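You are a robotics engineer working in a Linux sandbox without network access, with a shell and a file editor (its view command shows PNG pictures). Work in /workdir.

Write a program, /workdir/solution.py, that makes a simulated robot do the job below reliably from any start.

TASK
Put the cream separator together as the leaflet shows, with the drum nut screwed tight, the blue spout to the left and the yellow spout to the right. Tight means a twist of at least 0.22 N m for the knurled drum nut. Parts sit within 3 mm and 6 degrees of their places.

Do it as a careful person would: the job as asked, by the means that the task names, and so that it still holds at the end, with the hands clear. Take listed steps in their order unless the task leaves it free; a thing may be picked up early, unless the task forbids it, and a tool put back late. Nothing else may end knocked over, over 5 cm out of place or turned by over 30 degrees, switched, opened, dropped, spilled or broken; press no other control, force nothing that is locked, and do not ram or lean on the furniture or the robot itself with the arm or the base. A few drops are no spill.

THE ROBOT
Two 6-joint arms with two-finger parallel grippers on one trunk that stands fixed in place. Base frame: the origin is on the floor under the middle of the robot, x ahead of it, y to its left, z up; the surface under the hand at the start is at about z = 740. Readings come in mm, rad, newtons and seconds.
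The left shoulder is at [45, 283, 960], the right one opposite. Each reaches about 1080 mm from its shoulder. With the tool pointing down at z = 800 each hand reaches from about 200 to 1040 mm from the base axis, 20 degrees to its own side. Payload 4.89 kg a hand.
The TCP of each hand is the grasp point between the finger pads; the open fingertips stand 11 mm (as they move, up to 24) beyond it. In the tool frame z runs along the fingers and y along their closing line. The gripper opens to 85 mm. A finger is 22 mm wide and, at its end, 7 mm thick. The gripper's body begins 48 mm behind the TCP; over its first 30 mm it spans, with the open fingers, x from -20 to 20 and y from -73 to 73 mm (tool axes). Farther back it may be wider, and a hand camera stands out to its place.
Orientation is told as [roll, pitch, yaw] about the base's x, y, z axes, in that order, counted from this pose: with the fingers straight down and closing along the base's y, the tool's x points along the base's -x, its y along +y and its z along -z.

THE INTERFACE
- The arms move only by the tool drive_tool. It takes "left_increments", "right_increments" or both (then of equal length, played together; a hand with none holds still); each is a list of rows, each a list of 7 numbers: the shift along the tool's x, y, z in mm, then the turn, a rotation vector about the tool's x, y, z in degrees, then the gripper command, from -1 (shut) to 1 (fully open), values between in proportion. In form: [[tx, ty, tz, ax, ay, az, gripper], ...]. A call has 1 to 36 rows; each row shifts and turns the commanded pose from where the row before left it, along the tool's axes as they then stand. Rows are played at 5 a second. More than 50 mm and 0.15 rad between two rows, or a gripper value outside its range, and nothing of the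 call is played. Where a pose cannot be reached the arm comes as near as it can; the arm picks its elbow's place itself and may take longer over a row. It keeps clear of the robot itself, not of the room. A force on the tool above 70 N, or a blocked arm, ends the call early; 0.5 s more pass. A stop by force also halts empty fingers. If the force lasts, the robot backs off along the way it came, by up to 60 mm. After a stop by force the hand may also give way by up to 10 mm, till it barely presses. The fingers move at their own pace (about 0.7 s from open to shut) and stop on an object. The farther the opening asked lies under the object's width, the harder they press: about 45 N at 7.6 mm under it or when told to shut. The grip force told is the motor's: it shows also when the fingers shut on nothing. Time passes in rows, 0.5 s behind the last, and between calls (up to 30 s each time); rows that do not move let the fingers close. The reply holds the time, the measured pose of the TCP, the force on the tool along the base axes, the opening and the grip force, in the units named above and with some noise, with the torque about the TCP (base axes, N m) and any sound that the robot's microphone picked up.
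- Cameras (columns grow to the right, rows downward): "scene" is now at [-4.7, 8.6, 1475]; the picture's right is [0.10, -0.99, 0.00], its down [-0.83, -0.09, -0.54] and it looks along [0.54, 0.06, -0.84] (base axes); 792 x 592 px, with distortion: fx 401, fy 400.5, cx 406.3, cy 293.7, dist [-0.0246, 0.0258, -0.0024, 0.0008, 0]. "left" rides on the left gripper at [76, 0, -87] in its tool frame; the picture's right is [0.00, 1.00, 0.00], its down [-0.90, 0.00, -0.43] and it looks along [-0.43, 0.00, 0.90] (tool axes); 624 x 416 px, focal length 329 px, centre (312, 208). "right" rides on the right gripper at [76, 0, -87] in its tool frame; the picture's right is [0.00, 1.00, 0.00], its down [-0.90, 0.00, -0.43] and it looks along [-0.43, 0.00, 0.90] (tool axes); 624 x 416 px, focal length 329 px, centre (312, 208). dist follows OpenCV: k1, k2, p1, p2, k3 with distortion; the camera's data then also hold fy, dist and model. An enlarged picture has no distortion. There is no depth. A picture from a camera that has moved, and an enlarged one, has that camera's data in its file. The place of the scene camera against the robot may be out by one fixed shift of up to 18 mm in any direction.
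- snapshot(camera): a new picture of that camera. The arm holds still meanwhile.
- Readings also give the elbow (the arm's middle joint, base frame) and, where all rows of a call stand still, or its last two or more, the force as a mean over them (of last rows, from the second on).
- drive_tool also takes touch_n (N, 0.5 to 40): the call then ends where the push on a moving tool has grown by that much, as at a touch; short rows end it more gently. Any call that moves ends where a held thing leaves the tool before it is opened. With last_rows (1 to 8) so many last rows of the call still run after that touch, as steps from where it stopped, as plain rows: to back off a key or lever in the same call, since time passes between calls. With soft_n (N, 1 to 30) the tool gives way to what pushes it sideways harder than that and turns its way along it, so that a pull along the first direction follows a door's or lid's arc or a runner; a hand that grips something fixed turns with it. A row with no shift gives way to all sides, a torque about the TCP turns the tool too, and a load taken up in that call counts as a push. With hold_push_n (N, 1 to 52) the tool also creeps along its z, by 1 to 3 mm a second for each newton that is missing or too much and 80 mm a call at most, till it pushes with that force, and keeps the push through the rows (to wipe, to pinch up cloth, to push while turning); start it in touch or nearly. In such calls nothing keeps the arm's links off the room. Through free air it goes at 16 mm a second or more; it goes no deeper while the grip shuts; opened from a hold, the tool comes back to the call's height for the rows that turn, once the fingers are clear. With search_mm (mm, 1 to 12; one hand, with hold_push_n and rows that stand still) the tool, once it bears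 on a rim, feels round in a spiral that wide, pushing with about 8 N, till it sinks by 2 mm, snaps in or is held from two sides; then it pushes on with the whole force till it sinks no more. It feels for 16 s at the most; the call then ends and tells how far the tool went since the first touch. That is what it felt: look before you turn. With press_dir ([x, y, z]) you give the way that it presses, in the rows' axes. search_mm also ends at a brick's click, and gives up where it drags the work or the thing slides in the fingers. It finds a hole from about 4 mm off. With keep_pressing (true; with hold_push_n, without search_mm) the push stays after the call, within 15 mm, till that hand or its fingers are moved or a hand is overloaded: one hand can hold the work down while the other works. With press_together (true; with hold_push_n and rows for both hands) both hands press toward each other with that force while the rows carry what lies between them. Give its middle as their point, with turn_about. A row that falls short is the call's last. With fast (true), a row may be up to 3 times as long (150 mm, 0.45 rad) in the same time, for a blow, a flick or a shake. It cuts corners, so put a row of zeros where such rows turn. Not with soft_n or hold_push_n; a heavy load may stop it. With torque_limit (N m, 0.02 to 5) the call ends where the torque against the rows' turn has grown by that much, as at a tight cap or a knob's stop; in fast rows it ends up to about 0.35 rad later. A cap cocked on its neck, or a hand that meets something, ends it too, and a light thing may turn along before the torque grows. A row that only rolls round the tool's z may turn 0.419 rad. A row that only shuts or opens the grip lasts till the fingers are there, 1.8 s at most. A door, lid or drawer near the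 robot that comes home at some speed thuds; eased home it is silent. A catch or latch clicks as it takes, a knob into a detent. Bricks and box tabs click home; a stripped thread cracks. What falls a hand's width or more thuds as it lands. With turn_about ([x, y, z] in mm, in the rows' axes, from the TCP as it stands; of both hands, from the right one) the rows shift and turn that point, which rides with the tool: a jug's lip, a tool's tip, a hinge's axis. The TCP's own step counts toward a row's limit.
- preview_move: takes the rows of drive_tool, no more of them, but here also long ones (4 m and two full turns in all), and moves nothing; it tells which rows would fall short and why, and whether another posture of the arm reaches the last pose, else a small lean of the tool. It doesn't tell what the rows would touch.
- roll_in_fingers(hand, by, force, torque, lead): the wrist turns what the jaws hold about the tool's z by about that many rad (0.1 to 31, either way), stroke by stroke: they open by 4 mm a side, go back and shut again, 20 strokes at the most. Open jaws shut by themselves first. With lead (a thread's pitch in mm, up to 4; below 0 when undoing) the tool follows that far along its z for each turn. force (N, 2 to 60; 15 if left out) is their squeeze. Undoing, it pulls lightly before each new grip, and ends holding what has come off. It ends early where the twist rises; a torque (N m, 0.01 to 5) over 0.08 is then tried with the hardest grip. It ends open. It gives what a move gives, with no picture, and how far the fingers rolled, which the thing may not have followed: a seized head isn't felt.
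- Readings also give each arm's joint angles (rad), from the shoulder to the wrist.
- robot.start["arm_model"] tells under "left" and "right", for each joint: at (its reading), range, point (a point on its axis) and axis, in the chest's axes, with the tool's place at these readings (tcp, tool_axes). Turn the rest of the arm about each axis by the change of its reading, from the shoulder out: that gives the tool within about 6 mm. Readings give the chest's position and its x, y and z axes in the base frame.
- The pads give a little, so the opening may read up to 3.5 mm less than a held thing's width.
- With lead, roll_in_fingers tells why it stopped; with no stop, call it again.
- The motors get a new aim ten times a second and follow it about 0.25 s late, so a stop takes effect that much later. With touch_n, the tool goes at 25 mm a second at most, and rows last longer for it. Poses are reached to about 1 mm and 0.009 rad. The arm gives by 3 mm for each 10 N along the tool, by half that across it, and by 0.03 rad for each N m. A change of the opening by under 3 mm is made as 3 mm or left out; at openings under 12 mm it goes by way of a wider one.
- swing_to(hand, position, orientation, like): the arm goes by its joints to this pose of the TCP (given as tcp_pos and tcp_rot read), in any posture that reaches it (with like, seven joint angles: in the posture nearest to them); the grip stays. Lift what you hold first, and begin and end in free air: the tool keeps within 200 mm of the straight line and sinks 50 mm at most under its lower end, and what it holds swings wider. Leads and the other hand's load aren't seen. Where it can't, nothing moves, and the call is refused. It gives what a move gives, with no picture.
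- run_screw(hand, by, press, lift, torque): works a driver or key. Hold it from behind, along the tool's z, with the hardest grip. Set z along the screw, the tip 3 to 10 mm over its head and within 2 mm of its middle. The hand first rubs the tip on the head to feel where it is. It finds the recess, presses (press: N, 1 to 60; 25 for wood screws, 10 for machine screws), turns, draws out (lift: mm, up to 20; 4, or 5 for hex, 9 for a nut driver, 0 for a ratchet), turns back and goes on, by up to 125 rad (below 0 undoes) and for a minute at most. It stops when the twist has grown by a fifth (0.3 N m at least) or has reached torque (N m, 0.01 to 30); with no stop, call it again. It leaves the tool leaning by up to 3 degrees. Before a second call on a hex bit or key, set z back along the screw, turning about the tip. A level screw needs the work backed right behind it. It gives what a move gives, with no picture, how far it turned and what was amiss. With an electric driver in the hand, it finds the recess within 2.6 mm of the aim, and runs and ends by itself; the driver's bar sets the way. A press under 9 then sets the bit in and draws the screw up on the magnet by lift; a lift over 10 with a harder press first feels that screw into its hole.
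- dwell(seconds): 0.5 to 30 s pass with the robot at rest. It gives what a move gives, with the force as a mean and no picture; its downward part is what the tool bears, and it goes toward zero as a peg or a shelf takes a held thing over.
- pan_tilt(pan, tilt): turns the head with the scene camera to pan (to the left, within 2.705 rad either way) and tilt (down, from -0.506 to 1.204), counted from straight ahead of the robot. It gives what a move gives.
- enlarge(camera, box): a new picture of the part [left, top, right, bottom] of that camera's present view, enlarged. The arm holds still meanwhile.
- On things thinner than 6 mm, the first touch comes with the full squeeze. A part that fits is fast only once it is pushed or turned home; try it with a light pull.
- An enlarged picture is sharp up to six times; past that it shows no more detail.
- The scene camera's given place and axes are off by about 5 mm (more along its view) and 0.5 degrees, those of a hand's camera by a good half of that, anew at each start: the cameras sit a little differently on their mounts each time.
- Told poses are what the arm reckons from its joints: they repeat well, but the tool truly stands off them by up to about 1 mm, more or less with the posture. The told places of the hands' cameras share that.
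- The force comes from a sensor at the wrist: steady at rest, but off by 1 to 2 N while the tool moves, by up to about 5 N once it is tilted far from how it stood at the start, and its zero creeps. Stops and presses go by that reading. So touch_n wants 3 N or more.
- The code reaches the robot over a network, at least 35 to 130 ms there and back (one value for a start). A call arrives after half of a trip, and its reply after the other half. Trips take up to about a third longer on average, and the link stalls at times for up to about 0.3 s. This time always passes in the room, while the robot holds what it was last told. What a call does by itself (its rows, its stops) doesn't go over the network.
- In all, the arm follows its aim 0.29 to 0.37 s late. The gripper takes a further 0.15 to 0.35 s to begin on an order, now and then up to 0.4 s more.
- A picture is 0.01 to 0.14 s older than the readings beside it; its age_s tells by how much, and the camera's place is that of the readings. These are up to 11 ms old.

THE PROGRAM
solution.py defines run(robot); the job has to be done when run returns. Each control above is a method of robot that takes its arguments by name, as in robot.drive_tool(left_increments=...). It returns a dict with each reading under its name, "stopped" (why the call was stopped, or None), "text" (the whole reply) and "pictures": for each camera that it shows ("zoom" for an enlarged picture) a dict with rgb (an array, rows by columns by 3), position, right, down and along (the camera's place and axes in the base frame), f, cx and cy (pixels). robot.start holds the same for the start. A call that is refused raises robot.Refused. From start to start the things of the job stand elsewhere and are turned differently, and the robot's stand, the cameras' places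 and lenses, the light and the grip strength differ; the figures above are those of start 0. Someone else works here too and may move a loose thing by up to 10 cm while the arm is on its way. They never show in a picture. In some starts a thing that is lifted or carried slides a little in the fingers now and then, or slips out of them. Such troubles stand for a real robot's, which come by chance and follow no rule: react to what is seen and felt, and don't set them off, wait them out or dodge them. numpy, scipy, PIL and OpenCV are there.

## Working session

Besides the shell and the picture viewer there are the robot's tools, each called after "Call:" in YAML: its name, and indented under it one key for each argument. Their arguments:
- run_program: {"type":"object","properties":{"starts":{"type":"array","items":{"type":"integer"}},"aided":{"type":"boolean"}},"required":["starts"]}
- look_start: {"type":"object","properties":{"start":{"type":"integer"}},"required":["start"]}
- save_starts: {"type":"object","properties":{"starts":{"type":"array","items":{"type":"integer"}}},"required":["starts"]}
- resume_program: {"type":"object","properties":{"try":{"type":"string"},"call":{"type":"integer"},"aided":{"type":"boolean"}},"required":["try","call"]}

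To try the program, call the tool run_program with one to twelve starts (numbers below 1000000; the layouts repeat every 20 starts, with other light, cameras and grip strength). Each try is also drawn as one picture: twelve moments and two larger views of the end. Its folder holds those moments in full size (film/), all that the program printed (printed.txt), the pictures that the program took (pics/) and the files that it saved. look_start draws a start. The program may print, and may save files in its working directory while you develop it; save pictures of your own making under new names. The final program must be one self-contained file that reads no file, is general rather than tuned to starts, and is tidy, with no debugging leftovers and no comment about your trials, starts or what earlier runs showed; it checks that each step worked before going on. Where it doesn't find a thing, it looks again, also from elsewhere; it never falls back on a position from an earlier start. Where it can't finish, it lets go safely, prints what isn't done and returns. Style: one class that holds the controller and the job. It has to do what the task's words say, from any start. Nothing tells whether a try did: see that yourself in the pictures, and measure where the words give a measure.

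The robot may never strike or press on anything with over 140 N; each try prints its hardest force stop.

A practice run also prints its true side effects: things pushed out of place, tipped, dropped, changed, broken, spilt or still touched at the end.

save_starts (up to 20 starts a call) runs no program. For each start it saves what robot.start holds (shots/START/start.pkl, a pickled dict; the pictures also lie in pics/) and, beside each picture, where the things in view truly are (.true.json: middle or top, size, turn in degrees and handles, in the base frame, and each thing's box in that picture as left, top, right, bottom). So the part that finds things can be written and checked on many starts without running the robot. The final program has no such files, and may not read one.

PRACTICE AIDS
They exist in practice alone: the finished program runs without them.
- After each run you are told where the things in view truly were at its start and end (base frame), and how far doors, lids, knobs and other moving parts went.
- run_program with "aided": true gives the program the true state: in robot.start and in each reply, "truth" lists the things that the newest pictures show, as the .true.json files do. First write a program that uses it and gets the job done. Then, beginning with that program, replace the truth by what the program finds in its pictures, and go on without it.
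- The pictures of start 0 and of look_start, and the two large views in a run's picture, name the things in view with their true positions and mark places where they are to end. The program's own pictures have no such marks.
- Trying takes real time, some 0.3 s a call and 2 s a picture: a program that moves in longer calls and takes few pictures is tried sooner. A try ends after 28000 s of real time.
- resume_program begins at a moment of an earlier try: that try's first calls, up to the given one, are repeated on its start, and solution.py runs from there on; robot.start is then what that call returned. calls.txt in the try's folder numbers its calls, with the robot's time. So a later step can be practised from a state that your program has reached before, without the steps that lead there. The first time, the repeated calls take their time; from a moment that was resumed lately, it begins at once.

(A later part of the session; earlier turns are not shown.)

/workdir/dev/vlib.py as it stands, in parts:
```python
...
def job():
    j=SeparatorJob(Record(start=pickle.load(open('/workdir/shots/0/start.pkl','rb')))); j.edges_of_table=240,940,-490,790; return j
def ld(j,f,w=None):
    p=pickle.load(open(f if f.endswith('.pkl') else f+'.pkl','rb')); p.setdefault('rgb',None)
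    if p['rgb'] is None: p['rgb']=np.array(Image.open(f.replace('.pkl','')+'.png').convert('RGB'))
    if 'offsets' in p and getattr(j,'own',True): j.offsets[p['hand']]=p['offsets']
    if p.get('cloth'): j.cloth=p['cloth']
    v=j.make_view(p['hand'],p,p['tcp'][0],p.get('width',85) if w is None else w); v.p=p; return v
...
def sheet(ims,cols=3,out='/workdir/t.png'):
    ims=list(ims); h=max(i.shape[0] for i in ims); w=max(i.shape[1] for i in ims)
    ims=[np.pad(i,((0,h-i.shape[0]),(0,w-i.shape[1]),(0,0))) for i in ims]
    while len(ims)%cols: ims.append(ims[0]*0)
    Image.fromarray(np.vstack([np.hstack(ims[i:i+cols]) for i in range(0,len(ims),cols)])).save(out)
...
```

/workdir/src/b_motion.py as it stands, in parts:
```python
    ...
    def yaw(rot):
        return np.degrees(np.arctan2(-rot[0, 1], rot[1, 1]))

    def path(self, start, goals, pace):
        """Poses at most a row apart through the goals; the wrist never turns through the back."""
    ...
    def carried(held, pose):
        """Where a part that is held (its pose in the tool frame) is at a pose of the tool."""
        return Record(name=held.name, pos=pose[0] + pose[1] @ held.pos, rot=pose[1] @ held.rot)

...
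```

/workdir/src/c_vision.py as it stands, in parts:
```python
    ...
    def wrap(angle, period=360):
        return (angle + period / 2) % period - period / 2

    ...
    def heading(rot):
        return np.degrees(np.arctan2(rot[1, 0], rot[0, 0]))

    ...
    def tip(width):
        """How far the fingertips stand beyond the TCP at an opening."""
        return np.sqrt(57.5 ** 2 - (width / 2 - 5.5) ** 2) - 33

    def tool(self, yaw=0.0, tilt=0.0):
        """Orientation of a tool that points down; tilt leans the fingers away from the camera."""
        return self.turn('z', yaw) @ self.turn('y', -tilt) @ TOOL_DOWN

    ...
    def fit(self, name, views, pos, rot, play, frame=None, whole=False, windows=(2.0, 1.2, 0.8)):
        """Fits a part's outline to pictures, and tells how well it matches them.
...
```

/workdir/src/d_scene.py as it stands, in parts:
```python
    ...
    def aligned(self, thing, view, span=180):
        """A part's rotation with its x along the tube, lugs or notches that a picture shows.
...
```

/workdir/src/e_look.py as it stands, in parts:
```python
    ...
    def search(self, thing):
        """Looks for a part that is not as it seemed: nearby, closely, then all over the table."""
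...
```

```bash
cd /workdir; for s in 24 25 26; do echo "#### $s"; awk '/===== install chamber/{p=1} /===== install float/{p=0} p' runs/029_start$s/log.txt | cut -c1-200; done
```

```text
#### 24
[632s c295] ===== install chamber
[637s c297]   plan_seating [<chamber [603.  368.2 740. ] h0.0 l0.0 m1.31>] -> <way yaw-0 lean0 hold t0 w57.5 usual out0> left 
[640s c299]   locate  -> <chamber [602.7 368.6 740.1] h0.0 l0.0 m0.90> | true-est [ 0.3  0.4 -0.1] yaw-89.0 tilt0 v085_locate_chamber 
[645s c301]   feel free at [602.3 368.3 802.1] vs goal [-0.4 -0.3  0.4] F[0.1, -0.3, 0.4] w74.4
[645s c302]   gauge m0.88 d_in_tool [0.3 0.3 0.7] [-0.  0.  0.] | true-est [0.6 0.1 0.6] yaw-89.0 tilt0 v086_gauge_chamber
[647s c303]   grip [left, 0] -> 58.00  
[653s c306]   gauge m0.96 d_in_tool [-0.1 -0.1  1.1] [ 0.2 -0.3 -0. ] | true-est [0.2 0.  0.9] yaw-89.0 tilt0 v087_gauge_chamber
[657s c308]   feel touch at [564.8 152.1 978.8] vs goal [ 0.6  0.1 12.7] F[0.0, -1.0, 1.1] w58.0
[658s c310]   gauge m0.96 d_in_tool [-0.  0.  0.] [-0.  0. -0.] | true-est [-0.2 -0.4  0.4] yaw-89.0 tilt1 v088_gauge_chamber
[662s c312]   feel touch at [564.7 151.8 978.8] vs goal [ 0.5 -0.2 12.6] F[1.1, -1.0, 1.2] w58.0
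[664s c314]   gauge m0.91 d_in_tool [ 0.  0. -0.] [-0.  0. -0.] | true-est [0.4 0.3 0.6] yaw-89.0 tilt1 v089_gauge_chamber
[668s c316]   feel touch at [564.8 151.3 978.4] vs goal [ 0.6 -0.7 12.3] F[0.9, -0.6, 1.0] w58.0
[670s c317] install RAISED RuntimeError('the chamber does not go onto its seat')
[670s c317] ===== recover chamber
[677s c319]   feel touch at [480.2 439.9 802.5] vs goal [ 0.5 -0.1  5. ] F[0.3, 0.2, 0.6] w58.0
[678s c320]   grip [left, 70] -> 69.90  
[681s c321]   set_down  -> None  
[693s c334]   take_stock  -> None cham(480,439)1.29 floa(491,285)1.21 bowl(642,592)1.15 stop(379,294)1.00 leaflet [ 768. -363.   73.] table [ 290.  985. -490.  795.] cpu6.6
[703s c337]   inspect [yellow spout, 0] -> <yellow spout [564.9 150.8 885.1] h-90.9 l0.9 m0.45> | true-est [ 0.9 -1.1  1.6] yaw-91.0 tilt1 v098_inspect_yellow-spout 
[703s c337] ===== install chamber
[703s c338]   plan_seating [<chamber [480.4 439.4 740. ] h0.0 l0.0 m1.29>] -> <way yaw-0 lean0 hold t0 w57.5 usual out0> left 
[708s c340]   locate  -> <chamber [480.2 439.9 740.4] h0.0 l0.0 m0.90> | true-est [-0.2  0.1 -0.4] yaw-90.0 tilt0 v099_locate_chamber 
[712s c342]   feel free at [480.3 439.7 801.6] vs goal [ 0.1 -0.2 -0.3] F[-0.1, 0.1, 0.7] w74.0
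[712s c343]   gauge m0.87 d_in_tool [ 0. -0.  1.] [ 0. -0.  0.] | true-est [-0.1  0.1  0.6] yaw-90.0 tilt0 v100_gauge_chamber
[714s c344]   grip [left, 0] -> 58.00  
[721s c347]   gauge m0.93 d_in_tool [-0.4  0.   1.3] [ 0.1 -0.3  0. ] | true-est [-0.4  0.3  0.3] yaw-90.0 tilt0 v101_gauge_chamber
[725s c349]   feel touch at [565.  151.2 976.1] vs goal [ 0.6 -1.  10.6] F[0.4, -1.0, 1.5] w58.0
[726s c351]   gauge m0.95 d_in_tool [-0.7 -0.1 -0.1] [ 0.2 -0.9 -0. ] | true-est [-0.1  0.5  1.2] yaw-89.0 tilt0 v102_gauge_chamber
[730s c353]   feel touch at [564.7 152.6 978.1] vs goal [ 0.   0.5 12.6] F[0.0, -0.8, 0.3] w58.0
[732s c355]   gauge m0.94 d_in_tool [-0.  0. -0.] [-0.  0. -0.] | true-est [-0.3  0.4  0.6] yaw-89.0 tilt1 v103_gauge_chamber
[736s c357]   feel touch at [565.  152.7 977.8] vs goal [ 0.4  0.6 12.4] F[0.3, -0.9, -0.7] w58.0
[737s c358] install RAISED RuntimeError('the chamber does not go onto its seat')
[737s c358] ===== recover chamber
[745s c360]   feel touch at [480.5 440.1 801.4] vs goal [0.7 0.2 4. ] F[-0.1, 0.0, 1.5] w58.0
[746s c361]   grip [left, 70] -> 69.90  
[749s c362]   set_down  -> None  
[772s c379]   locate  -> <stopper [377.8 293.9 745.7] h0.0 l0.0 m1.30>  v112_locate_stopper 
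[772s c379]   verify [<stopper [377.3 293.3 746. ] h0.0 l0.0 m0.94>] -> None  
[772s c379]   take_stock  -> None cham(481,439)1.30 floa(491,286)1.19 bowl(643,592)1.11 stop(377,293)0.94 leaflet [ 768. -373.   73.] table [ 290.  985. -490.  795.] cpu8.0
[776s c381]   inspect [yellow spout, 0] -> <yellow spout [564.3 154.7 886. ] h-90.2 l5.2 m0.90> | true-est [ 0.6  0.3 -0.3] yaw-90.0 tilt5 v113_inspect_yellow-spout NOTSEATED 
[779s c383]   inspect [yellow spout, 70] -> <yellow spout [564.5 153.5 885.4] h-90.4 l3.1 m0.72> | true-est [ 0.4  0.6 -0.9] yaw-90.0 tilt5 v114_inspect_yellow-spout 
[779s c383] ===== install chamber
[779s c384]   plan_seating [<chamber [480.9 438.8 740. ] h0.0 l0.0 m1.30>] -> <way yaw-0 lean0 hold t0 w57.5 usual out0> left 
[785s c386]   locate  -> <chamber [480.3 439.8 740.4] h0.0 l0.0 m0.89> | true-est [ 0.7  0.2 -0.4] yaw-90.0 tilt0 v115_locate_chamber 
[789s c388]   feel free at [480.6 439.6 802.2] vs goal [ 0.3 -0.2  0.2] F[-0.1, -0.2, 0.4] w74.0
[789s c389]   gauge m0.90 d_in_tool [-0.   0.3  0.9] [-0.  0. -0.] | true-est [ 0.7 -0.2  0.5] yaw-90.0 tilt0 v116_gauge_chamber
[792s c390]   grip [left, 0] -> 58.00  
[798s c393]   gauge m0.98 d_in_tool [-0.2 -0.1  1.3] [ 0. -0. -0.] | true-est [-0.3  0.1  0.4] yaw-90.0 tilt0 v117_gauge_chamber
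[802s c395]   feel touch at [564.9 152.8 979.3] vs goal [ 0.5  0.6 13.2] F[0.3, -0.5, 1.1] w58.0
[803s c397]   gauge m0.95 d_in_tool [-0.1  0.1  0. ] [-0. -0. -0.] | true-est [0.3 0.2 1.2] yaw-90.0 tilt0 v118_gauge_chamber
[807s c399]   feel touch at [564.7 152.3 978.9] vs goal [ 0.4  0.2 12.8] F[0.4, -1.0, 0.7] w58.0
[809s c401]   gauge m0.92 d_in_tool [ 0.   0.1 -0.1] [-0. -0. -0.] | true-est [-0.3  0.2  0.7] yaw-90.0 tilt0 v119_gauge_chamber
[813s c403]   feel touch at [564.6 152.1 978.5] vs goal [ 0.3  0.1 12.5] F[0.7, -0.9, 0.0] w58.0
[814s c404] install RAISED RuntimeError('the chamber does not go onto its seat')
[814s c404] ===== recover chamber
[822s c406]   feel touch at [479.7 440.  802.4] vs goal [-0.3  0.2  5.3] F[0.7, -0.7, 1.4] w58.0
[823s c407]   grip [left, 70] -> 69.90  
[826s c408]   set_down  -> None  
[838s c421]   take_stock  -> None cham(479,440)1.33 floa(492,285)1.23 bowl(643,593)1.12 stop(378,294)1.07 leaflet [ 768. -373.   73.] table [ 290.  985. -490.  795.] cpu6.9
[848s c424]   inspect [yellow spout, 0] -> <yellow spout [564.2 154.8 886. ] h-90.1 l5.2 m0.91> | true-est [ 0.7  0.1 -0.3] yaw-90.0 tilt5 v128_inspect_yellow-spout NOTSEATED 
[852s c426]   inspect [yellow spout, 70] -> <yellow spout [564.1 154.4 885.9] h-90.1 l4.6 m0.85> | true-est [ 0.7  0.3 -0.5] yaw-90.0 tilt5 v129_inspect_yellow-spout NOTSEATED 
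[857s c428]   inspect [yellow spout, -70] -> <yellow spout [564.  154.7 886. ] h-90.1 l5.1 m0.90> | true-est [ 0.8  0.2 -0.3] yaw-90.0 tilt5 v130_inspect_yellow-spout NOTSEATED 
[870s c441]   take_stock  -> None yell(564,155)0.91 cham(479,439)1.31 floa(492,285)1.24 bowl(643,592)1.13 stop(378,294)1.02 leaflet [ 768. -373.   73.] table [ 290.  985. -490.  795.] cpu6.4
[870s c441] ===== install yellow spout
[877s c443]   plan_seating [<yellow spout [564.2 154.8 886. ] h-90.1 l5.2 m0.91>] -> <way yaw5 lean5 hold t0 w4 usual out0> left 
[880s c445]   locate  -> <yellow spout [564.3 155.1 886.2] h-90.1 l5.3 m1.07> | true-est [ 0.5 -0.1 -0.5] yaw-90.0 tilt5 v139_locate_yellow-spout 
[885s c447]   feel free at [558.8 213.4 934.9] vs goal [-0.2  0.3 -0.2] F[0.4, -0.4, 0.5] w16.8
[885s c448]   gauge m0.98 d_in_tool [0.1 0.2 0.9] [ 0. -0. -0.] | true-est [ 0.6 -0.4  0.4] yaw-90.0 tilt5 v140_gauge_yellow-spout
[886s c449]   grip [left, 0] -> 3.60  
[890s c452]   gauge m1.00 d_in_tool [0.4 0.9 1.3] [-0.3  0.1  0.3] | true-est [ 0.5 -0.2  0.2] yaw-90.0 tilt0 v141_gauge_yellow-spout
[895s c454]   feel touch at [559.5 213.7 927.2] vs goal [0.4 0.1 6.1] F[0.2, 0.1, 1.3] w2.9
[897s c455]   grip [left, 14] -> 14.00  
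[901s c458]   inspect [yellow spout, 0] -> <yellow spout [564.7 151.6 884.3] h-93.1 l0.1 m1.08> | true-est [ 0.9  0.3 -0.3] yaw-93.0 tilt0 v142_inspect_yellow-spout 
[901s c458] ===== install chamber
[901s c459]   plan_seating [<chamber [479.2 438.9 740. ] h0.0 l0.0 m1.31>] -> <way yaw-0 lean0 hold t0 w57.5 usual out0> left 
[905s c461]   locate  -> <chamber [479.3 439.7 740.3] h0.0 l0.0 m0.84> | true-est [ 0.7  0.3 -0.3] yaw-89.0 tilt0 v143_locate_chamber 
[909s c463]   feel free at [479.8 439.7 801.7] vs goal [ 0.5 -0.  -0.2] F[0.1, 0.1, 0.4] w74.4
[909s c464]   gauge m0.89 d_in_tool [-0.   0.5  0.7] [0. 0. 0.] | true-est [ 0.6 -0.2  0.4] yaw-89.0 tilt0 v144_gauge_chamber
[912s c465]   grip [left, 0] -> 58.00  
[918s c468]   gauge m0.97 d_in_tool [-0.3  0.1  1.1] [ 0.  0. -0.] | true-est [-0.3 -0.1  1. ] yaw-89.0 tilt0 v145_gauge_chamber
[923s c470]   feel touch at [564.5 151.9 971.8] vs goal [-0.  -0.3  6.3] F[0.5, -0.1, 0.8] w58.0
[924s c471]   grip [left, 70] -> 69.90  
[928s c474]   inspect [chamber, -0.00] -> <chamber [564.2 151.8 910.4] h0.0 l0.5 m0.98> | true-est [ 0.   0.1 -0.4] yaw-89.0 tilt0 v146_inspect_chamber 
#### 25
[540s c260] ===== install chamber
[544s c262]   plan_seating [<chamber [532.5 371.6 740. ] h0.0 l0.0 m1.25>] -> <way yaw-0 lean0 hold t0 w57.5 usual out0> left 
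[547s c264]   locate  -> <chamber [532.7 371.9 740. ] h0.0 l0.0 m1.01> | true-est [ 0.3 -0.9 -0. ] yaw-89.0 tilt0 v071_locate_chamber 
[552s c266]   feel free at [532.5 372.5 801.4] vs goal [-0.2  0.6 -0.2] F[-0.1, -0.3, 0.7] w74.4
[552s c267]   gauge m0.94 d_in_tool [ 0.1 -0.4  0.7] [-0. -0. -0.] | true-est [ 0.4 -0.5  0.7] yaw-89.0 tilt0 v072_gauge_chamber
[554s c268]   grip [left, 0] -> 57.90  
[559s c271]   gauge m0.30 d_in_tool [ 0.8 -0.1 -0.3] [ 0. -0. -0.] | true-est [-0.1 -0.2 -9.5] yaw-89.0 tilt0 v073_gauge_chamber
[559s c271] install RAISED RuntimeError('the chamber has slipped')
[559s c271] ===== recover chamber
[565s c273]   feel touch at [504.3 350.5 811. ] vs goal [-0.5  0.4 15.5] F[-0.3, -0.2, 0.7] w57.9
[567s c274]   grip [left, 70] -> 70.10  
[569s c275]   set_down  -> None  
[581s c288]   take_stock  -> None cham(504,351)1.31 floa(690,216)1.22 bowl(625,569)1.20 stop(339,307)1.16 leaflet [ 744. -393.   63.] table [ 255.  985. -500.  795.] cpu6.1
[589s c291]   inspect [yellow spout, 0] -> <yellow spout [519.4 150.2 884.4] h-90.0 l0.1 m1.10> | true-est [ 0.5 -1.2 -0.4] yaw-90.0 tilt0 v082_inspect_yellow-spout 
[589s c291] ===== install chamber
[589s c292]   plan_seating [<chamber [503.8 350.9 740. ] h0.0 l0.0 m1.31>] -> <way yaw-30 lean0 hold t0 w57.5 usual out0> left 
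[593s c294]   locate  -> <chamber [504.  350.9 740. ] h0.0 l0.0 m0.99> | true-est [ 0.  -0.9 -0. ] yaw-104.0 tilt0 v083_locate_chamber 
[597s c296]   feel free at [504.  350.7 801.8] vs goal [ 0.  -0.2  0.2] F[-0.4, -0.2, 0.7] w73.9
[597s c297]   gauge m0.93 d_in_tool [ 0.2 -0.2  0.7] [-0. -0. -0.] | true-est [ 0.3 -0.8  0.7] yaw-104.0 tilt0 v084_gauge_chamber
[600s c298]   grip [left, 0] -> 57.60  
[605s c301]   gauge m1.02 d_in_tool [-0.2  0.1  1. ] [ 0. -0.  0.] | true-est [ 0.1 -0.6  0.8] yaw-89.0 tilt0 v085_gauge_chamber
[609s c303]   feel touch at [519.2 150.4 971.9] vs goal [-0.5 -0.4  6.1] F[0.0, -0.1, 1.0] w57.6
[610s c304]   grip [left, 70] -> 70.70  
[614s c307]   inspect [chamber, -15.07] -> <chamber [519.4 150.7 910.3] h0.0 l0.5 m0.98> | true-est [-0.1 -0.7 -0.3] yaw-89.0 tilt0 v086_inspect_chamber 
#### 26
[775s c334] ===== install chamber
[779s c336]   plan_seating [<chamber [545.1 299.5 740. ] h0.0 l0.0 m1.30>] -> <way yaw-0 lean0 hold t0 w57.5 usual out0> left 
[782s c338]   locate  -> <chamber [545.7 299.6 740.1] h0.0 l0.0 m0.91> | true-est [-0.7  0.4 -0.1] yaw-66.0 tilt0 v097_locate_chamber 
[787s c340]   feel free at [545.7 300.  801.2] vs goal [ 0.   0.4 -0.5] F[0.0, 0.4, -0.1] w74.5
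[787s c341]   gauge m0.85 d_in_tool [0.4 0.3 0.5] [-0. -0. -0.] | true-est [-0.3  0.1  0.4] yaw-66.0 tilt0 v098_gauge_chamber
[790s c342]   grip [left, 0] -> 58.00  
[795s c345]   gauge m0.30 d_in_tool [0.2 0.2 0.2] [-0. -0.  0.] | true-est [ 0.6 -0.2 -9.9] yaw-66.0 tilt0 v099_gauge_chamber
[795s c345] install RAISED RuntimeError('the chamber has slipped')
[795s c345] ===== recover chamber
[802s c347]   feel touch at [550.6 285.5 811.7] vs goal [ 0.6  0.6 16.5] F[-1.2, 0.4, 1.4] w58.0
[803s c348]   grip [left, 70] -> 70.00  
[806s c349]   set_down  -> None  
[830s c366]   locate  -> <stopper [288.8 247.4 745.5] h0.0 l0.0 m1.38>  v108_locate_stopper 
[830s c366]   verify [<stopper [289.6 246.7 746. ] h0.0 l0.0 m0.90>] -> None  
[830s c366]   take_stock  -> None cham(551,283)1.29 floa(402,278)1.21 bowl(532,532)1.19 stop(290,247)0.90 leaflet [ 706. -388.   48.] table [ 200.  935. -545.  740.] cpu7.3
[833s c368]   inspect [yellow spout, 0] -> <yellow spout [470.6  99.5 884.5] h-87.8 l0.1 m1.09> | true-est [ 0.3  0.4 -0.5] yaw-88.0 tilt0 v109_inspect_yellow-spout 
[833s c368] ===== install chamber
[833s c369]   plan_seating [<chamber [550.9 283.3 740. ] h0.0 l0.0 m1.29>] -> <way yaw-0 lean0 hold t0 w57.5 usual out0> left 
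[837s c371]   locate  -> <chamber [550.8 285.4 740. ] h0.0 l0.0 m0.91> | true-est [-0.8  0.6 -0. ] yaw-66.0 tilt0 v110_locate_chamber 
[842s c373]   feel free at [551.1 284.9 801.7] vs goal [ 0.3 -0.5  0.1] F[-0.2, 0.0, 0.5] w73.9
[842s c374]   gauge m0.88 d_in_tool [ 0.3 -0.2  0.3] [ 0.  0. -0.] | true-est [-0.5  0.8  0.3] yaw-66.0 tilt0 v111_gauge_chamber
[844s c375]   grip [left, 0] -> 58.00  
[850s c378]   gauge m0.99 d_in_tool [0.1 0.2 0.8] [ 0.  0. -0.] | true-est [-0.   0.7  0.2] yaw-66.0 tilt0 v112_gauge_chamber
[854s c380]   feel touch at [470.   99.1 972. ] vs goal [-0.2 -0.4  6.6] F[0.1, 0.3, 1.3] w58.0
[856s c381]   grip [left, 70] -> 70.00  
[860s c384]   inspect [chamber, 0.11] -> <chamber [469.5  99.2 910.5] h0.0 l0.6 m0.96> | true-est [ 0.8  0.7 -0.5] yaw-66.0 tilt0 v113_inspect_chamber 
```

```bash
cd /workdir; echo "#### 24"; awk '/===== install blue/{p=1} /===== install chamber/{exit} p' runs/029_start24/log.txt | cut -c1-200;  echo "#### 31"; awk '/===== install blue/{p=1} /===== install yellow/{exit} p' runs/029_start31/log.txt | cut -c1-200; echo "#### 20"; awk '/===== install seal/{p=1} /===== install disc/{exit} p' runs/029_start20/log.txt | cut -c1-200
```

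```text
#### 24
[555s c257] ===== install blue spout
[560s c259]   plan_seating [<blue spout [406.5 480.7 740. ] h89.4 l0.0 m1.34>] -> <way yaw-0 lean0 hold t0 w4 usual out0> left 
[563s c261]   locate  -> <blue spout [407.1 481.1 739.9] h89.0 l0.0 m1.03> | true-est [-0.6  0.9  0.1] yaw89.0 tilt0 v075_locate_blue-spout 
[568s c263]   feel free at [407.7 418.8 803.9] vs goal [0.6 0.2 0.6] F[0.4, -0.1, 0.3] w16.8
[568s c264]   gauge m1.04 d_in_tool [-0.1  0.4  1. ] [0. 0. 0.] | true-est [-0.7  0.5  1. ] yaw89.0 tilt0 v076_gauge_blue-spout
[570s c265]   grip [left, 0] -> 4.40  
[576s c268]   gauge m1.00 d_in_tool [-0.7 -2.9  3.9] [2.6 0.  0.6] | true-est [-0.2  0.7  0.8] yaw89.0 tilt3 v077_gauge_blue-spout
[584s c270]   feel touch at [566.3  89.8 902. ] vs goal [0.8 0.2 5.9] F[0.2, -0.5, 1.7] w4.4
[586s c271]   grip [left, 14] -> 14.00  
[590s c274]   inspect [blue spout, 0] -> <blue spout [565.8 154.9 838.4] h85.0 l3.7 m0.53> | true-est [-0.9  2.6  3.8] yaw86.0 tilt7 v078_inspect_blue-spout NOTSEATED 
[594s c276]   inspect [blue spout, 70] -> <blue spout [564.2 152.2 838.3] h85.1 l1.5 m0.56> | true-est [0.2 3.8 4.9] yaw86.0 tilt7 v079_inspect_blue-spout NOTSEATED 
[599s c278]   inspect [blue spout, -70] -> <blue spout [565.5 152.1 837.9] h86.2 l2.3 m0.54> | true-est [0.  4.4 5. ] yaw86.0 tilt7 v080_inspect_blue-spout 
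[599s c278] ===== install yellow spout
[603s c280]   plan_seating [<yellow spout [ 393.9 -171.6  740. ] h-92.3 l0.0 m1.34>] -> <way yaw-0 lean0 hold t0 w4 usual out0> right 
[608s c282]   locate  -> <yellow spout [ 394.3 -171.5  740.1] h-92.2 l0.0 m1.10> | true-est [-0.2 -0.5 -0.1] yaw-92.0 tilt0 v081_locate_yellow-spout 
[612s c284]   feel free at [ 394.2 -109.2  783.2] vs goal [-0.1 -0.2 -0.2] F[-0.1, -0.6, 0.5] w16.8
[612s c285]   gauge m1.01 d_in_tool [-0.6 -0.4  0.9] [0. 0. 0.] | true-est [-0.8 -0.1  0.9] yaw-92.0 tilt0 v082_gauge_yellow-spout
[614s c286]   grip [right, 0] -> 4.00  
[620s c289]   gauge m1.05 d_in_tool [-0.2  0.9  1.6] [-0.4  0.  -0.1] | true-est [-0.3  0.1  0.7] yaw-91.0 tilt1 v083_gauge_yellow-spout
[626s c291]   feel touch at [563.7 213.4 931. ] vs goal [ 0.9 -1.   9.6] F[0.3, -1.1, 1.3] w4.0
[628s c292]   grip [right, 14] -> 14.00  
[632s c295]   inspect [yellow spout, 0] -> <yellow spout [564.9 152.1 886.7] h-91.3 l0.7 m0.47> | true-est [ 0.6 -2.3  0.1] yaw-91.0 tilt1 v084_inspect_yellow-spout 
#### 31
[563s c252] ===== install blue spout
[568s c254]   plan_seating [<blue spout [417.1 501.3 740. ] h105.2 l0.0 m1.33>] -> <way yaw-0 lean0 hold t0 w4 usual out0> left 
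[571s c256]   locate  -> <blue spout [416.5 501.8 740.6] h104.4 l0.0 m1.03> | true-est [-0.3  1.1 -0.6] yaw105.0 tilt0 v070_locate_blue-spout 
[576s c258]   feel free at [416.3 439.1 804.2] vs goal [-0.2 -0.2  0.2] F[0.0, -0.1, 0.2] w16.7
[576s c259]   gauge m0.99 d_in_tool [0.  0.2 1.2] [-0. -0. -0.] | true-est [-0.3  0.9  0.6] yaw105.0 tilt0 v071_gauge_blue-spout
[578s c260]   grip [left, 0] -> 4.30  
[585s c263]   gauge m0.96 d_in_tool [ 0.1 -2.3  3.7] [ 2. -0. -0.] | true-est [0.3 0.8 0.6] yaw90.0 tilt2 v072_gauge_blue-spout
[594s c265]   feel touch at [435.6  51.3 902.1] vs goal [ 0.5 -1.   5.8] F[0.1, 0.2, 1.1] w4.3
[596s c266]   grip [left, 14] -> 14.00  
[600s c269]   inspect [blue spout, 0] -> <blue spout [453.2 113.7 838.2] h81.8 l2.4 m0.60> | true-est [-0.2  0.7  2.8] yaw83.0 tilt4 v073_inspect_blue-spout NOTSEATED 
[604s c271]   inspect [blue spout, 70] -> <blue spout [452.9 113.9 838.4] h82.3 l2.3 m0.59> | true-est [0.4 0.3 2.8] yaw83.0 tilt4 v074_inspect_blue-spout NOTSEATED 
[610s c273]   inspect [blue spout, -70] -> <blue spout [454.4 114.5 840.6] h83.9 l4.0 m0.75> | true-est [0.6 0.3 0.1] yaw83.0 tilt4 v075_inspect_blue-spout NOTSEATED 
[610s c273] install RAISED RuntimeError('the blue spout is not on its seat')
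[610s c273] ===== recover 
[636s c290]   locate  -> <stopper [289.9 218.5 745.5] h0.0 l0.0 m1.27>  v084_locate_stopper 
[636s c290]   verify [<stopper [290.5 218.9 746. ] h0.0 l0.0 m0.82>] -> None  
[636s c290]   take_stock  -> None blue(454,114)0.75 cham(490,290)1.32 yell(310,-191)1.26 floa(366,316)1.23 bowl(631,523)1.19 stop(290,219)0.82 leaflet [ 684. -363.   68.] table [ 205.  925. -495.  800
[636s c290] ===== install blue spout
[636s c291]   plan_seating [<blue spout [454.4 114.5 840.6] h83.9 l4.0 m0.75>] -> <way yaw6 lean4 hold t0 w4 usual out0> left 
[640s c293]   locate  -> <blue spout [454.8 114.5 840.5] h83.0 l4.0 m0.88> | true-est [-0.2  0.3  0.2] yaw83.0 tilt4 v085_locate_blue-spout 
[645s c295]   feel free at [458.6  49.  901.8] vs goal [ 0.4 -0.8  0.2] F[-0.1, -0.1, -0.2] w17.3
[645s c296]   gauge m0.95 d_in_tool [ 0.2 -0.   1.1] [ 0.  0. -0.] | true-est [-0.1  0.3  1.3] yaw83.0 tilt4 v086_gauge_blue-spout
[647s c297]   grip [left, 0] -> 4.30  
[651s c300]   gauge m0.86 d_in_tool [-0.7 -1.6  2.9] [ 1.3 -0.4  0.3] | true-est [ 0.5 -0.  -0.6] yaw89.0 tilt2 v087_gauge_blue-spout
[659s c302]   feel touch at [465.   51.3 902. ] vs goal [-0.5 -0.8  5.8] F[0.0, 0.1, 1.3] w4.3
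[660s c303]   grip [left, 14] -> 14.00  
[664s c306]   inspect [blue spout, 0] -> <blue spout [450.9 111.9 838.3] h88.7 l0.1 m0.83> | true-est [-0.6  0.1 -0.2] yaw89.0 tilt0 v088_inspect_blue-spout 
#### 20
[111s c64] ===== install seal
[115s c66]   plan_seating [<seal [271.7 176.9 756. ] h0.0 l0.0 m1.41>] -> <way yaw30 lean45 hold t-45 w5.5 usual out0> left 
[120s c68]   locate  -> <seal [273.2 176.7 756.2] h0.0 l0.0 m0.92> | true-est [-0.2 -0.7 -0.2] yaw-95.0 tilt0 v024_locate_seal 
[125s c70]   feel free at [299.2 150.4 782. ] vs goal [ 0.  -0.2  0.2] F[-1.4, -1.0, 1.0] w16.8
[125s c71]   gauge m0.95 d_in_tool [0.  0.1 0.5] [-0. -0. -0.] | true-est [ 0.3 -0.6  0.2] yaw-95.0 tilt0 v025_gauge_seal
[127s c72]   grip [left, 0] -> 5.60  
[132s c75]   gauge m0.93 d_in_tool [-2.  -0.6 -2.9] [-3.1  1.2  1. ] | true-est [-1.7  0.4 -0.5] yaw-114.0 tilt1 v026_gauge_seal
[138s c77]   feel touch at [485.6  69.3 881.4] vs goal [-0.2 -0.3 40.2] F[-1.4, -0.8, 1.5] w5.6
[140s c79]   gauge m0.99 d_in_tool [-0.1 -0.  -0.2] [-0.   0.9  0.2] | true-est [-1.  -0.4 -0.9] yaw-112.0 tilt2 v027_gauge_seal
[147s c81]   feel touch at [485.6  69.  873.7] vs goal [ 0.3 -0.4 32.5] F[-1.4, -1.3, 0.8] w5.6
[149s c83]   gauge m0.99 d_in_tool [ 0.  -0.1 -0.3] [-0.1  0.2  0.1] | true-est [-1.2 -0.1 -0.4] yaw-111.0 tilt3 v028_gauge_seal
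[155s c85]   feel touch at [485.9  69.1 894.1] vs goal [ 0.8 -0.4 53.1] F[-1.4, -1.0, 0.8] w5.6
[157s c86] install RAISED RuntimeError('the seal does not go onto its seat')
[157s c86] ===== recover seal
[163s c88]   feel touch at [456.6 272.6 766. ] vs goal [-0.4  0.   5.3] F[-1.9, -0.8, 1.0] w5.6
[165s c89]   grip [left, 13] -> 12.90  
[168s c90]   set_down  -> None  
[200s c107]   locate  -> <parting disc [ 515.5 -473.4  739.8] h0.0 l0.0 m0.91> | true-est [0.5 0.4 0.2] yaw-49.0 tilt0 v037_locate_parting-disc 
[200s c107]   verify [<parting disc [ 515.8 -472.5  740. ] h0.0 l0.0 m0.78>] -> None  
[200s c107]   take_stock  -> None blue(311,400)1.35 cham(584,265)1.32 disc(457,-134)1.32 disc(472,-225)1.32 disc(612,-257)1.31 disc(611,94)1.29 disc(608,-107)1.28 disc(559,-359)1.27 yell(298,-241)1.26
[205s c109]   inspect [base, -0.05] -> <base [469.   99.4 814.5] h89.6 l0.0 m1.06> | true-est [ 0.  -0.4 -1. ] yaw-90.0 tilt0 v038_inspect_base 
[205s c109] ===== install seal
[209s c111]   plan_seating [<seal [431.8 297.5 756. ] h0.0 l0.0 m1.19>] -> <way yaw-0 lean45 hold t-45 w5.5 usual out0> left 
[214s c113]   locate  -> <seal [433.4 300.4 740.2] h0.0 l0.0 m1.00> | true-est [ 0.6 -0.4 -0.2] yaw-100.0 tilt0 v039_locate_seal 
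[214s c114]   plan_seating [<seal [433.4 300.4 740.2] h0.0 l0.0 m1.19>] -> <way yaw-0 lean45 hold t-45 w5.5 usual out0> left 
[216s c116]   locate  -> <seal [433.2 300.6 740.2] h0.0 l0.0 m0.96> | true-est [ 0.8 -0.6 -0.2] yaw-100.0 tilt0 v040_locate_seal 
[220s c118]   feel free at [443.1 336.  766.1] vs goal [ 0.4 -0.2  0.2] F[-1.6, -0.9, 2.2] w16.8
[220s c119]   gauge m0.88 d_in_tool [-0.6 -0.1  0.2] [ 0. -0.  0.] | true-est [ 0.5 -0.5  0.3] yaw-100.0 tilt0 v041_gauge_seal
[222s c120]   grip [left, 0] -> 5.60  
[228s c123]   gauge m0.92 d_in_tool [-0.6  0.7 -0.6] [ 1.1  2.1 -0.6] | true-est [-0.5 -1.5 -0.5] yaw-100.0 tilt0 v042_gauge_seal
[235s c125]   feel touch at [478.8 135.5 850.6] vs goal [0.6 0.6 9.2] F[-0.9, -0.3, 3.0] w5.6
[237s c126]   grip [left, 13] -> 12.90  
[242s c129]   inspect [seal, -1.06] -> <seal [469.  100.1 823. ] h-0.0 l0.3 m0.70> | true-est [-0.  -0.1 -1. ] yaw-101.0 tilt0 v043_inspect_seal 
```

```bash
cd /workdir; python3 - <<'E'
import sys; sys.path.insert(0,'dev')
from vlib import *
ims=[np.array(Image.open(f)) for f in ['runs/029_start22/v032_gauge_base.png','runs/029_start23/v027_gauge_base.png','runs/029_start25/v073_gauge_chamber.png','runs/029_start24/v098_inspect_yellow-spout.png']]
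sheet(ims,2)
E
```

```text
(no output)
```

View /workdir/t.png

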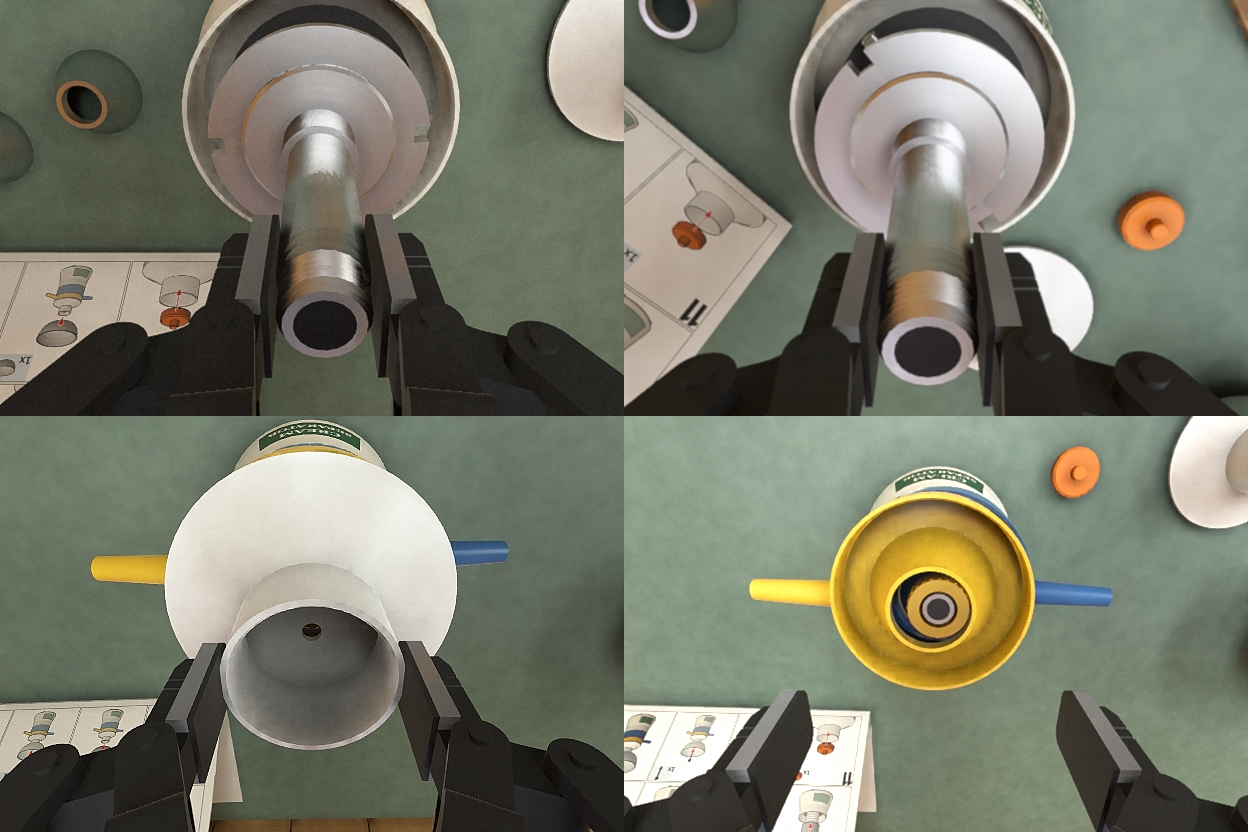

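```bash
cd /workdir; python3 - <<'E'
import glob,re,collections,numpy as np
S=collections.defaultdict(list)
for f in sorted(glob.glob('runs/02[4789]_*/log.txt')):
    for l in open(f):
        m=re.search(r'inspect \[([a-z ]+), .*-> <.* l([\d.]+) m([-\d.]+)>(.*)',l)
        if m:
            t=re.search(r'tilt(\d+)',m[4]); S[m[1]].append((float(m[3]),float(m[2]),int(t[1]) if t else -1,'NOTSEATED' in l))
for k,v in S.items():
    ok=sorted(x[0] for x in v if not x[3] and x[2]<=1); print(k,len(ok),'lowest',ok[:6],'median',np.median(ok),'max lean',max(x[1] for x in v if not x[3] and x[2]<=1),'odd',[x for x in v if x[3] or x[2]>1])
E
echo; for f in runs/02[4789]_*/log.txt; do awk '/===== install seal/{p=1} /===== install disc/{exit} p' $f | grep -E "plan_seat|gauge|feel" | awk -v f=${f:5:11} '/plan_seat/{match($0,/way yaw[-0-9]+/); y=substr($0,RSTART,RLENGTH); n=0} /gauge/{n++; if(n==2){match($0,/m[0-9].*tilt[0-9]+/); g=substr($0,RSTART,RLENGTH)}} /feel touch/{if(n==2){match($0,/vs goal [^]]*]/); print f,y,g,substr($0,RSTART,RLENGTH)}}'; done
```

```text
base 31 lowest [1.05, 1.05, 1.05, 1.06, 1.06, 1.08] median 1.1 max lean 0.3 odd []
seal 28 lowest [0.65, 0.68, 0.68, 0.69, 0.69, 0.69] median 0.71 max lean 1.1 odd []
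disc 173 lowest [0.57, 0.58, 0.59, 0.59, 0.59, 0.59] median 0.67 max lean 0.6 odd []
parting disc 30 lowest [0.55, 0.57, 0.57, 0.58, 0.58, 0.58] median 0.61 max lean 0.5 odd []
hood 30 lowest [0.86, 0.87, 0.91, 0.92, 0.95, 0.97] median 1.01 max lean 0.6 odd []
nut 29 lowest [0.73, 0.74, 0.75, 0.76, 0.77, 0.78] median 0.81 max lean 0.5 odd []
blue spout 27 lowest [0.79, 0.82, 0.82, 0.83, 0.83, 0.84] median 0.88 max lean 0.3 odd [(0.53, 3.7, 7, True), (0.56, 1.5, 7, True), (0.54, 2.3, 7, False), (0.6, 2.4, 4, True), (0.59, 2.3, 4, True), (0.75, 4.0, 4, True)]
yellow spout 32 lowest [0.45, 0.47, 0.95, 0.98, 1.0, 1.04] median 1.09 max lean 0.9 odd [(0.9, 5.2, 5, True), (0.72, 3.1, 5, False), (0.91, 5.2, 5, True), (0.85, 4.6, 5, True), (0.9, 5.1, 5, True)]
chamber 29 lowest [0.81, 0.86, 0.88, 0.89, 0.9, 0.91] median 0.95 max lean 0.7 odd []
float 29 lowest [0.6, 0.62, 0.63, 0.64, 0.64, 0.64] median 0.68 max lean 0.4 odd []
bowl 28 lowest [0.93, 0.97, 0.98, 0.98, 0.99, 1.01] median 1.06 max lean 0.3 odd []
stopper 28 lowest [1.26, 1.29, 1.3, 1.31, 1.31, 1.31] median 1.3650000000000002 max lean 0.8 odd []

024_start1/ way yaw45 m0.93 d_in_tool [ 0.9 -0.1  0.2] [-0.5  1.7 -0.8] | true-est [ 0.4  0.7 -0.3] yaw-123.0 tilt0 vs goal [ 0.5  0.7 10.6]
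027_start10 way yaw-0 m0.98 d_in_tool [-0.9  0.6 -0.8] [ 1.   2.  -0.8] | true-est [-0.4 -0.8 -0.3] yaw-82.0 tilt1 vs goal [-0.3  1.  10.2]
027_start3/ way yaw15 m0.95 d_in_tool [-0.7 -0.1 -1.8] [-2.1  1.6  0.2] | true-est [-0.9  0.7 -0.3] yaw-65.0 tilt1 vs goal [ 0.5 -0.2 10.4]
027_start4/ way yaw-0 m0.92 d_in_tool [-1.2  0.8 -0.8] [ 1.1  1.9 -1. ] | true-est [-0.5 -0.7 -0.6] yaw-82.0 tilt1 vs goal [ 0.2  0.4 10.4]
027_start6/ way yaw-30 m0.93 d_in_tool [ 0.9 -0.3 -0.1] [-0.7  2.  -0.6] | true-est [ 0.5  0.9 -0.9] yaw-81.0 tilt1 vs goal [-0.5  0.2 11.1]
027_start8/ way yaw-15 m0.90 d_in_tool [-1.1  0.6 -2.1] [ 2.5  1.9 -0.6] | true-est [-1.2 -0.4 -0.1] yaw-68.0 tilt1 vs goal [ 0.   0.8 10.1]
027_start9/ way yaw-45 m1.02 d_in_tool [-4.5 -1.3  0. ] [1.7 2.9 3.3] | true-est [ 0.   1.9 -1.6] yaw-75.0 tilt4 vs goal [-0.4  0.   8.9]
028_start11 way yaw-45 m0.95 d_in_tool [-0.7 -0.4 -0.9] [-1.1  1.9  0.6] | true-est [ 0.2  1.  -0.8] yaw-59.0 tilt0 vs goal [-0.  -0.3 10.1]
028_start12 way yaw45 m0.90 d_in_tool [ 1.2 -0.3 -0.5] [-1.4  2.6 -1. ] | true-est [-0.4  1.  -0.5] yaw-124.0 tilt1 vs goal [ 0.  -0.6 10.3]
028_start13 way yaw-60 m0.90 d_in_tool [-1.5 -0.8 -1.3] [-1.9  1.8  0.8] | true-est [ 0.2  1.3 -0.4] yaw-55.0 tilt0 vs goal [0.6 0.2 9.5]
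028_start14 way yaw-60 m0.94 d_in_tool [ 0.3 -0.1 -0.4] [-1.1  1.7 -0.4] | true-est [0.4 0.2 0.2] yaw-62.0 tilt1 vs goal [-0.3  0.6  9.5]
028_start15 way yaw-45 m0.93 d_in_tool [-1.4 -0.7 -1.5] [-1.4  1.5  1.1] | true-est [-0.1  0.4  0.2] yaw-77.0 tilt0 vs goal [-0.6 -0.3 10.2]
028_start16 way yaw-45 m0.96 d_in_tool [ 0.1 -0.5 -0.7] [-1.   2.   0.2] | true-est [-0.2  1.2 -0.4] yaw-76.0 tilt0 vs goal [-0.  -1.4 10. ]
028_start17 way yaw-30 m0.88 d_in_tool [ 0.  -0.4 -0.4] [-1.   2.6  0. ] | true-est [-0.3  0.7 -1.2] yaw-80.0 tilt0 vs goal [-0.1  0.3 10.1]
028_start18 way yaw-60 m0.94 d_in_tool [-2.5 -0.9 -2.6] [-2.5  1.3  1.8] | true-est [ 0.9  1.  -1.1] yaw-73.0 tilt1 vs goal [-0.1  0.3 10.5]
028_start19 way yaw-30 m0.96 d_in_tool [ 0.2 -0.5  0.1] [-0.3  2.   0. ] | true-est [ 0.1  0.6 -0.6] yaw-80.0 tilt0 vs goal [-0.8 -0.1 10.5]
029_start20 way yaw30 m0.93 d_in_tool [-2.  -0.6 -2.9] [-3.1  1.2  1. ] | true-est [-1.7  0.4 -0.5] yaw-114.0 tilt1 vs goal [-0.2 -0.3 40.2]
029_start20 way yaw-0 m0.92 d_in_tool [-0.6  0.7 -0.6] [ 1.1  2.1 -0.6] | true-est [-0.5 -1.5 -0.5] yaw-100.0 tilt0 vs goal [0.6 0.6 9.2]
029_start21 way yaw45 m0.96 d_in_tool [ 0.8 -0.2 -0. ] [-0.4  1.9 -0.5] | true-est [-0.9  0.6 -0.2] yaw-123.0 tilt1 vs goal [-0.1  0.5 10.3]
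029_start22 way yaw-15 m0.95 d_in_tool [-3.  -1.2  1.4] [1.5 2.1 2.8] | true-est [-1.2  0.7 -1.1] yaw-51.0 tilt4 vs goal [ 0.7 -0.6  8. ]
029_start23 way yaw15 m0.94 d_in_tool [-1.8 -0.5 -2.9] [-3.   0.4  0.8] | true-est [-0.2  1.2 -0.7] yaw-142.0 tilt2 vs goal [-0.5  0.3 11.1]
029_start24 way yaw-0 m0.95 d_in_tool [-1.   0.7 -0.7] [ 0.9  1.8 -0.9] | true-est [-0.4 -0.7 -0.6] yaw-82.0 tilt1 vs goal [ 0.3  0.4 10. ]
029_start25 way yaw45 m0.96 d_in_tool [ 0.3 -0.3 -0.4] [-0.8  2.  -0.2] | true-est [ 0.   0.1 -0.4] yaw-125.0 tilt0 vs goal [ 0.6 -1.1 10. ]
029_start26 way yaw-45 m0.95 d_in_tool [ 1.4 -0.  -0.9] [-1.6  2.1 -1.2] | true-est [ 0.2  1.1 -0.2] yaw-67.0 tilt2 vs goal [ 0.  -1.  10.9]
029_start27 way yaw-45 m1.01 d_in_tool [ 0.6 -0.5 -0.4] [-0.8  1.5 -0.3] | true-est [-0.7  1.4 -0.3] yaw-64.0 tilt1 vs goal [ 0.3  0.5 10.1]
029_start28 way yaw-15 m0.92 d_in_tool [-1.9  0.5 -1.7] [ 1.8  1.6 -1.2] | true-est [-0.2 -1.3 -0.1] yaw-68.0 tilt0 vs goal [-0.2 -0.2  9.6]
029_start29 way yaw-45 m0.91 d_in_tool [-1.4 -0.5 -2.3] [-2.1  1.7  1. ] | true-est [ 0.4  0.2 -0.5] yaw-59.0 tilt0 vs goal [ 0.7  0.  10.7]
029_start30 way yaw-0 m0.92 d_in_tool [0.4 0.8 0.2] [0.4 2.  0. ] | true-est [ 0.9 -0.7  0.1] yaw-83.0 tilt1 vs goal [-0.1  0.7  9.6]
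029_start31 way yaw-45 m0.97 d_in_tool [-0.3 -0.8 -0.4] [-0.7  1.9  0.5] | true-est [-0.   1.4 -0.3] yaw-74.0 tilt0 vs goal [ 0.1 -0.6 10.4]
```

```bash
cd /workdir; cat > dev/t38.py <<'E'
exec(open('/workdir/dev/vlib.py').read())
# in-hand heading of the base: carried-over estimate and notch measure against truth
out=[]
for f in sorted(glob.glob('/workdir/runs/02[4789]_*/v*_gauge_base.pkl')):
    j=job(); v=ld(j,f); p=v.p
    if not p['load']: continue
    held=Record(**p['load']); t=[t for t in p['truth'] if t['name']=='drum base']
    if not t: continue
    part=j.carried(held,v.tool)
    tips=v.tool[0]+j.tip(24)*v.tool[1][:,2],v.tool[1]
    s=j.fit('base',[v],part.pos,part.rot,(3,.6,4,1,4,0),tips)
    r=j.aligned(s,v,15)
    m=[x for x in p['truth'] if x['name']=='separator motor']
    print(f[14:31],f'm{s.match:.2f} toolyaw {j.yaw(v.tool[1]):5.0f} carried-true {j.wrap(j.heading(part.rot)-t[0]["yaw"],180):5.1f} measured-true', 'None' if r is None else f'{j.wrap(j.heading(r)-t[0]["yaw"],180):5.1f}')
E
python3 dev/t38.py
```

```text
024_start1/v021_g m1.11 toolyaw    62 carried-true   0.0 measured-true   0.1
024_start3/v024_g m1.11 toolyaw    49 carried-true   3.8 measured-true   0.2
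024_start3/v025_g m1.12 toolyaw    49 carried-true   3.7 measured-true   0.1
024_start3/v026_g m1.10 toolyaw    49 carried-true   3.7 measured-true   0.1
027_start10/v026_ m1.12 toolyaw    90 carried-true  -7.1 measured-true   0.3
027_start3/v028_g m1.11 toolyaw    48 carried-true   0.5 measured-true   0.4
027_start4/v024_g m1.12 toolyaw     1 carried-true   0.3 measured-true   0.2
027_start6/v022_g m1.11 toolyaw    90 carried-true   0.0 measured-true  -0.0
027_start8/v028_g m1.00 toolyaw     2 carried-true   0.7 measured-true  -0.8
027_start9/v021_g m1.12 toolyaw    -5 carried-true   0.2 measured-true   0.3
028_start11/v024_ m1.00 toolyaw     3 carried-true  -0.2 measured-true  -0.6
028_start12/v021_ m1.06 toolyaw    87 carried-true   3.4 measured-true   0.4
028_start13/v021_ m1.02 toolyaw    -7 carried-true  -0.6 measured-true  -0.6
028_start14/v022_ m1.14 toolyaw     4 carried-true   0.4 measured-true   0.4
028_start15/v021_ m1.10 toolyaw    59 carried-true  -0.0 measured-true  -0.3
028_start16/v025_ m1.04 toolyaw   -90 carried-true  -4.5 measured-true  -0.5
028_start17/v022_ m1.00 toolyaw   -28 carried-true   0.2 measured-true   0.4
028_start18/v021_ m0.95 toolyaw     4 carried-true  -0.8 measured-true  -0.4
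028_start19/v021_ m1.01 toolyaw    -2 carried-true   0.2 measured-true  -0.0
029_start20/v022_ m0.99 toolyaw    -6 carried-true  -0.2 measured-true  -1.7
029_start21/v024_ m1.10 toolyaw    62 carried-true  -0.3 measured-true  -0.1
029_start22/v032_ m1.04 toolyaw    -1 carried-true  -3.2 measured-true  -1.6
029_start22/v033_ m1.04 toolyaw    -1 carried-true  -2.8 measured-true  -0.4
029_start22/v034_ m1.05 toolyaw     1 carried-true  -2.8 measured-true  -0.2
029_start22/v049_ m1.06 toolyaw    -4 carried-true   0.2 measured-true  -1.1
029_start23/v027_ m1.08 toolyaw    50 carried-true   2.2 measured-true  -0.3
029_start23/v028_ m1.05 toolyaw    50 carried-true   2.4 measured-true   0.1
029_start23/v029_ m1.04 toolyaw    52 carried-true   3.5 measured-true  -0.1
029_start23/v044_ m0.63 toolyaw    10 carried-true   0.3 measured-true  -0.2
029_start24/v021_ m1.01 toolyaw     3 carried-true   0.2 measured-true  -0.5
029_start25/v021_ m1.15 toolyaw     0 carried-true   0.1 measured-true   0.2
029_start26/v046_ m1.05 toolyaw    90 carried-true  -1.1 measured-true   0.3
029_start27/v026_ m1.02 toolyaw     7 carried-true   0.1 measured-true  -0.2
029_start28/v029_ m1.10 toolyaw     2 carried-true  -0.1 measured-true  -0.2
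029_start29/v022_ m1.07 toolyaw    -5 carried-true  -0.0 measured-true  -0.1
029_start30/v026_ m1.14 toolyaw    89 carried-true  -7.8 measured-true  -0.1
029_start31/v025_ m1.00 toolyaw     2 carried-true  -0.1 measured-true  -0.5
```

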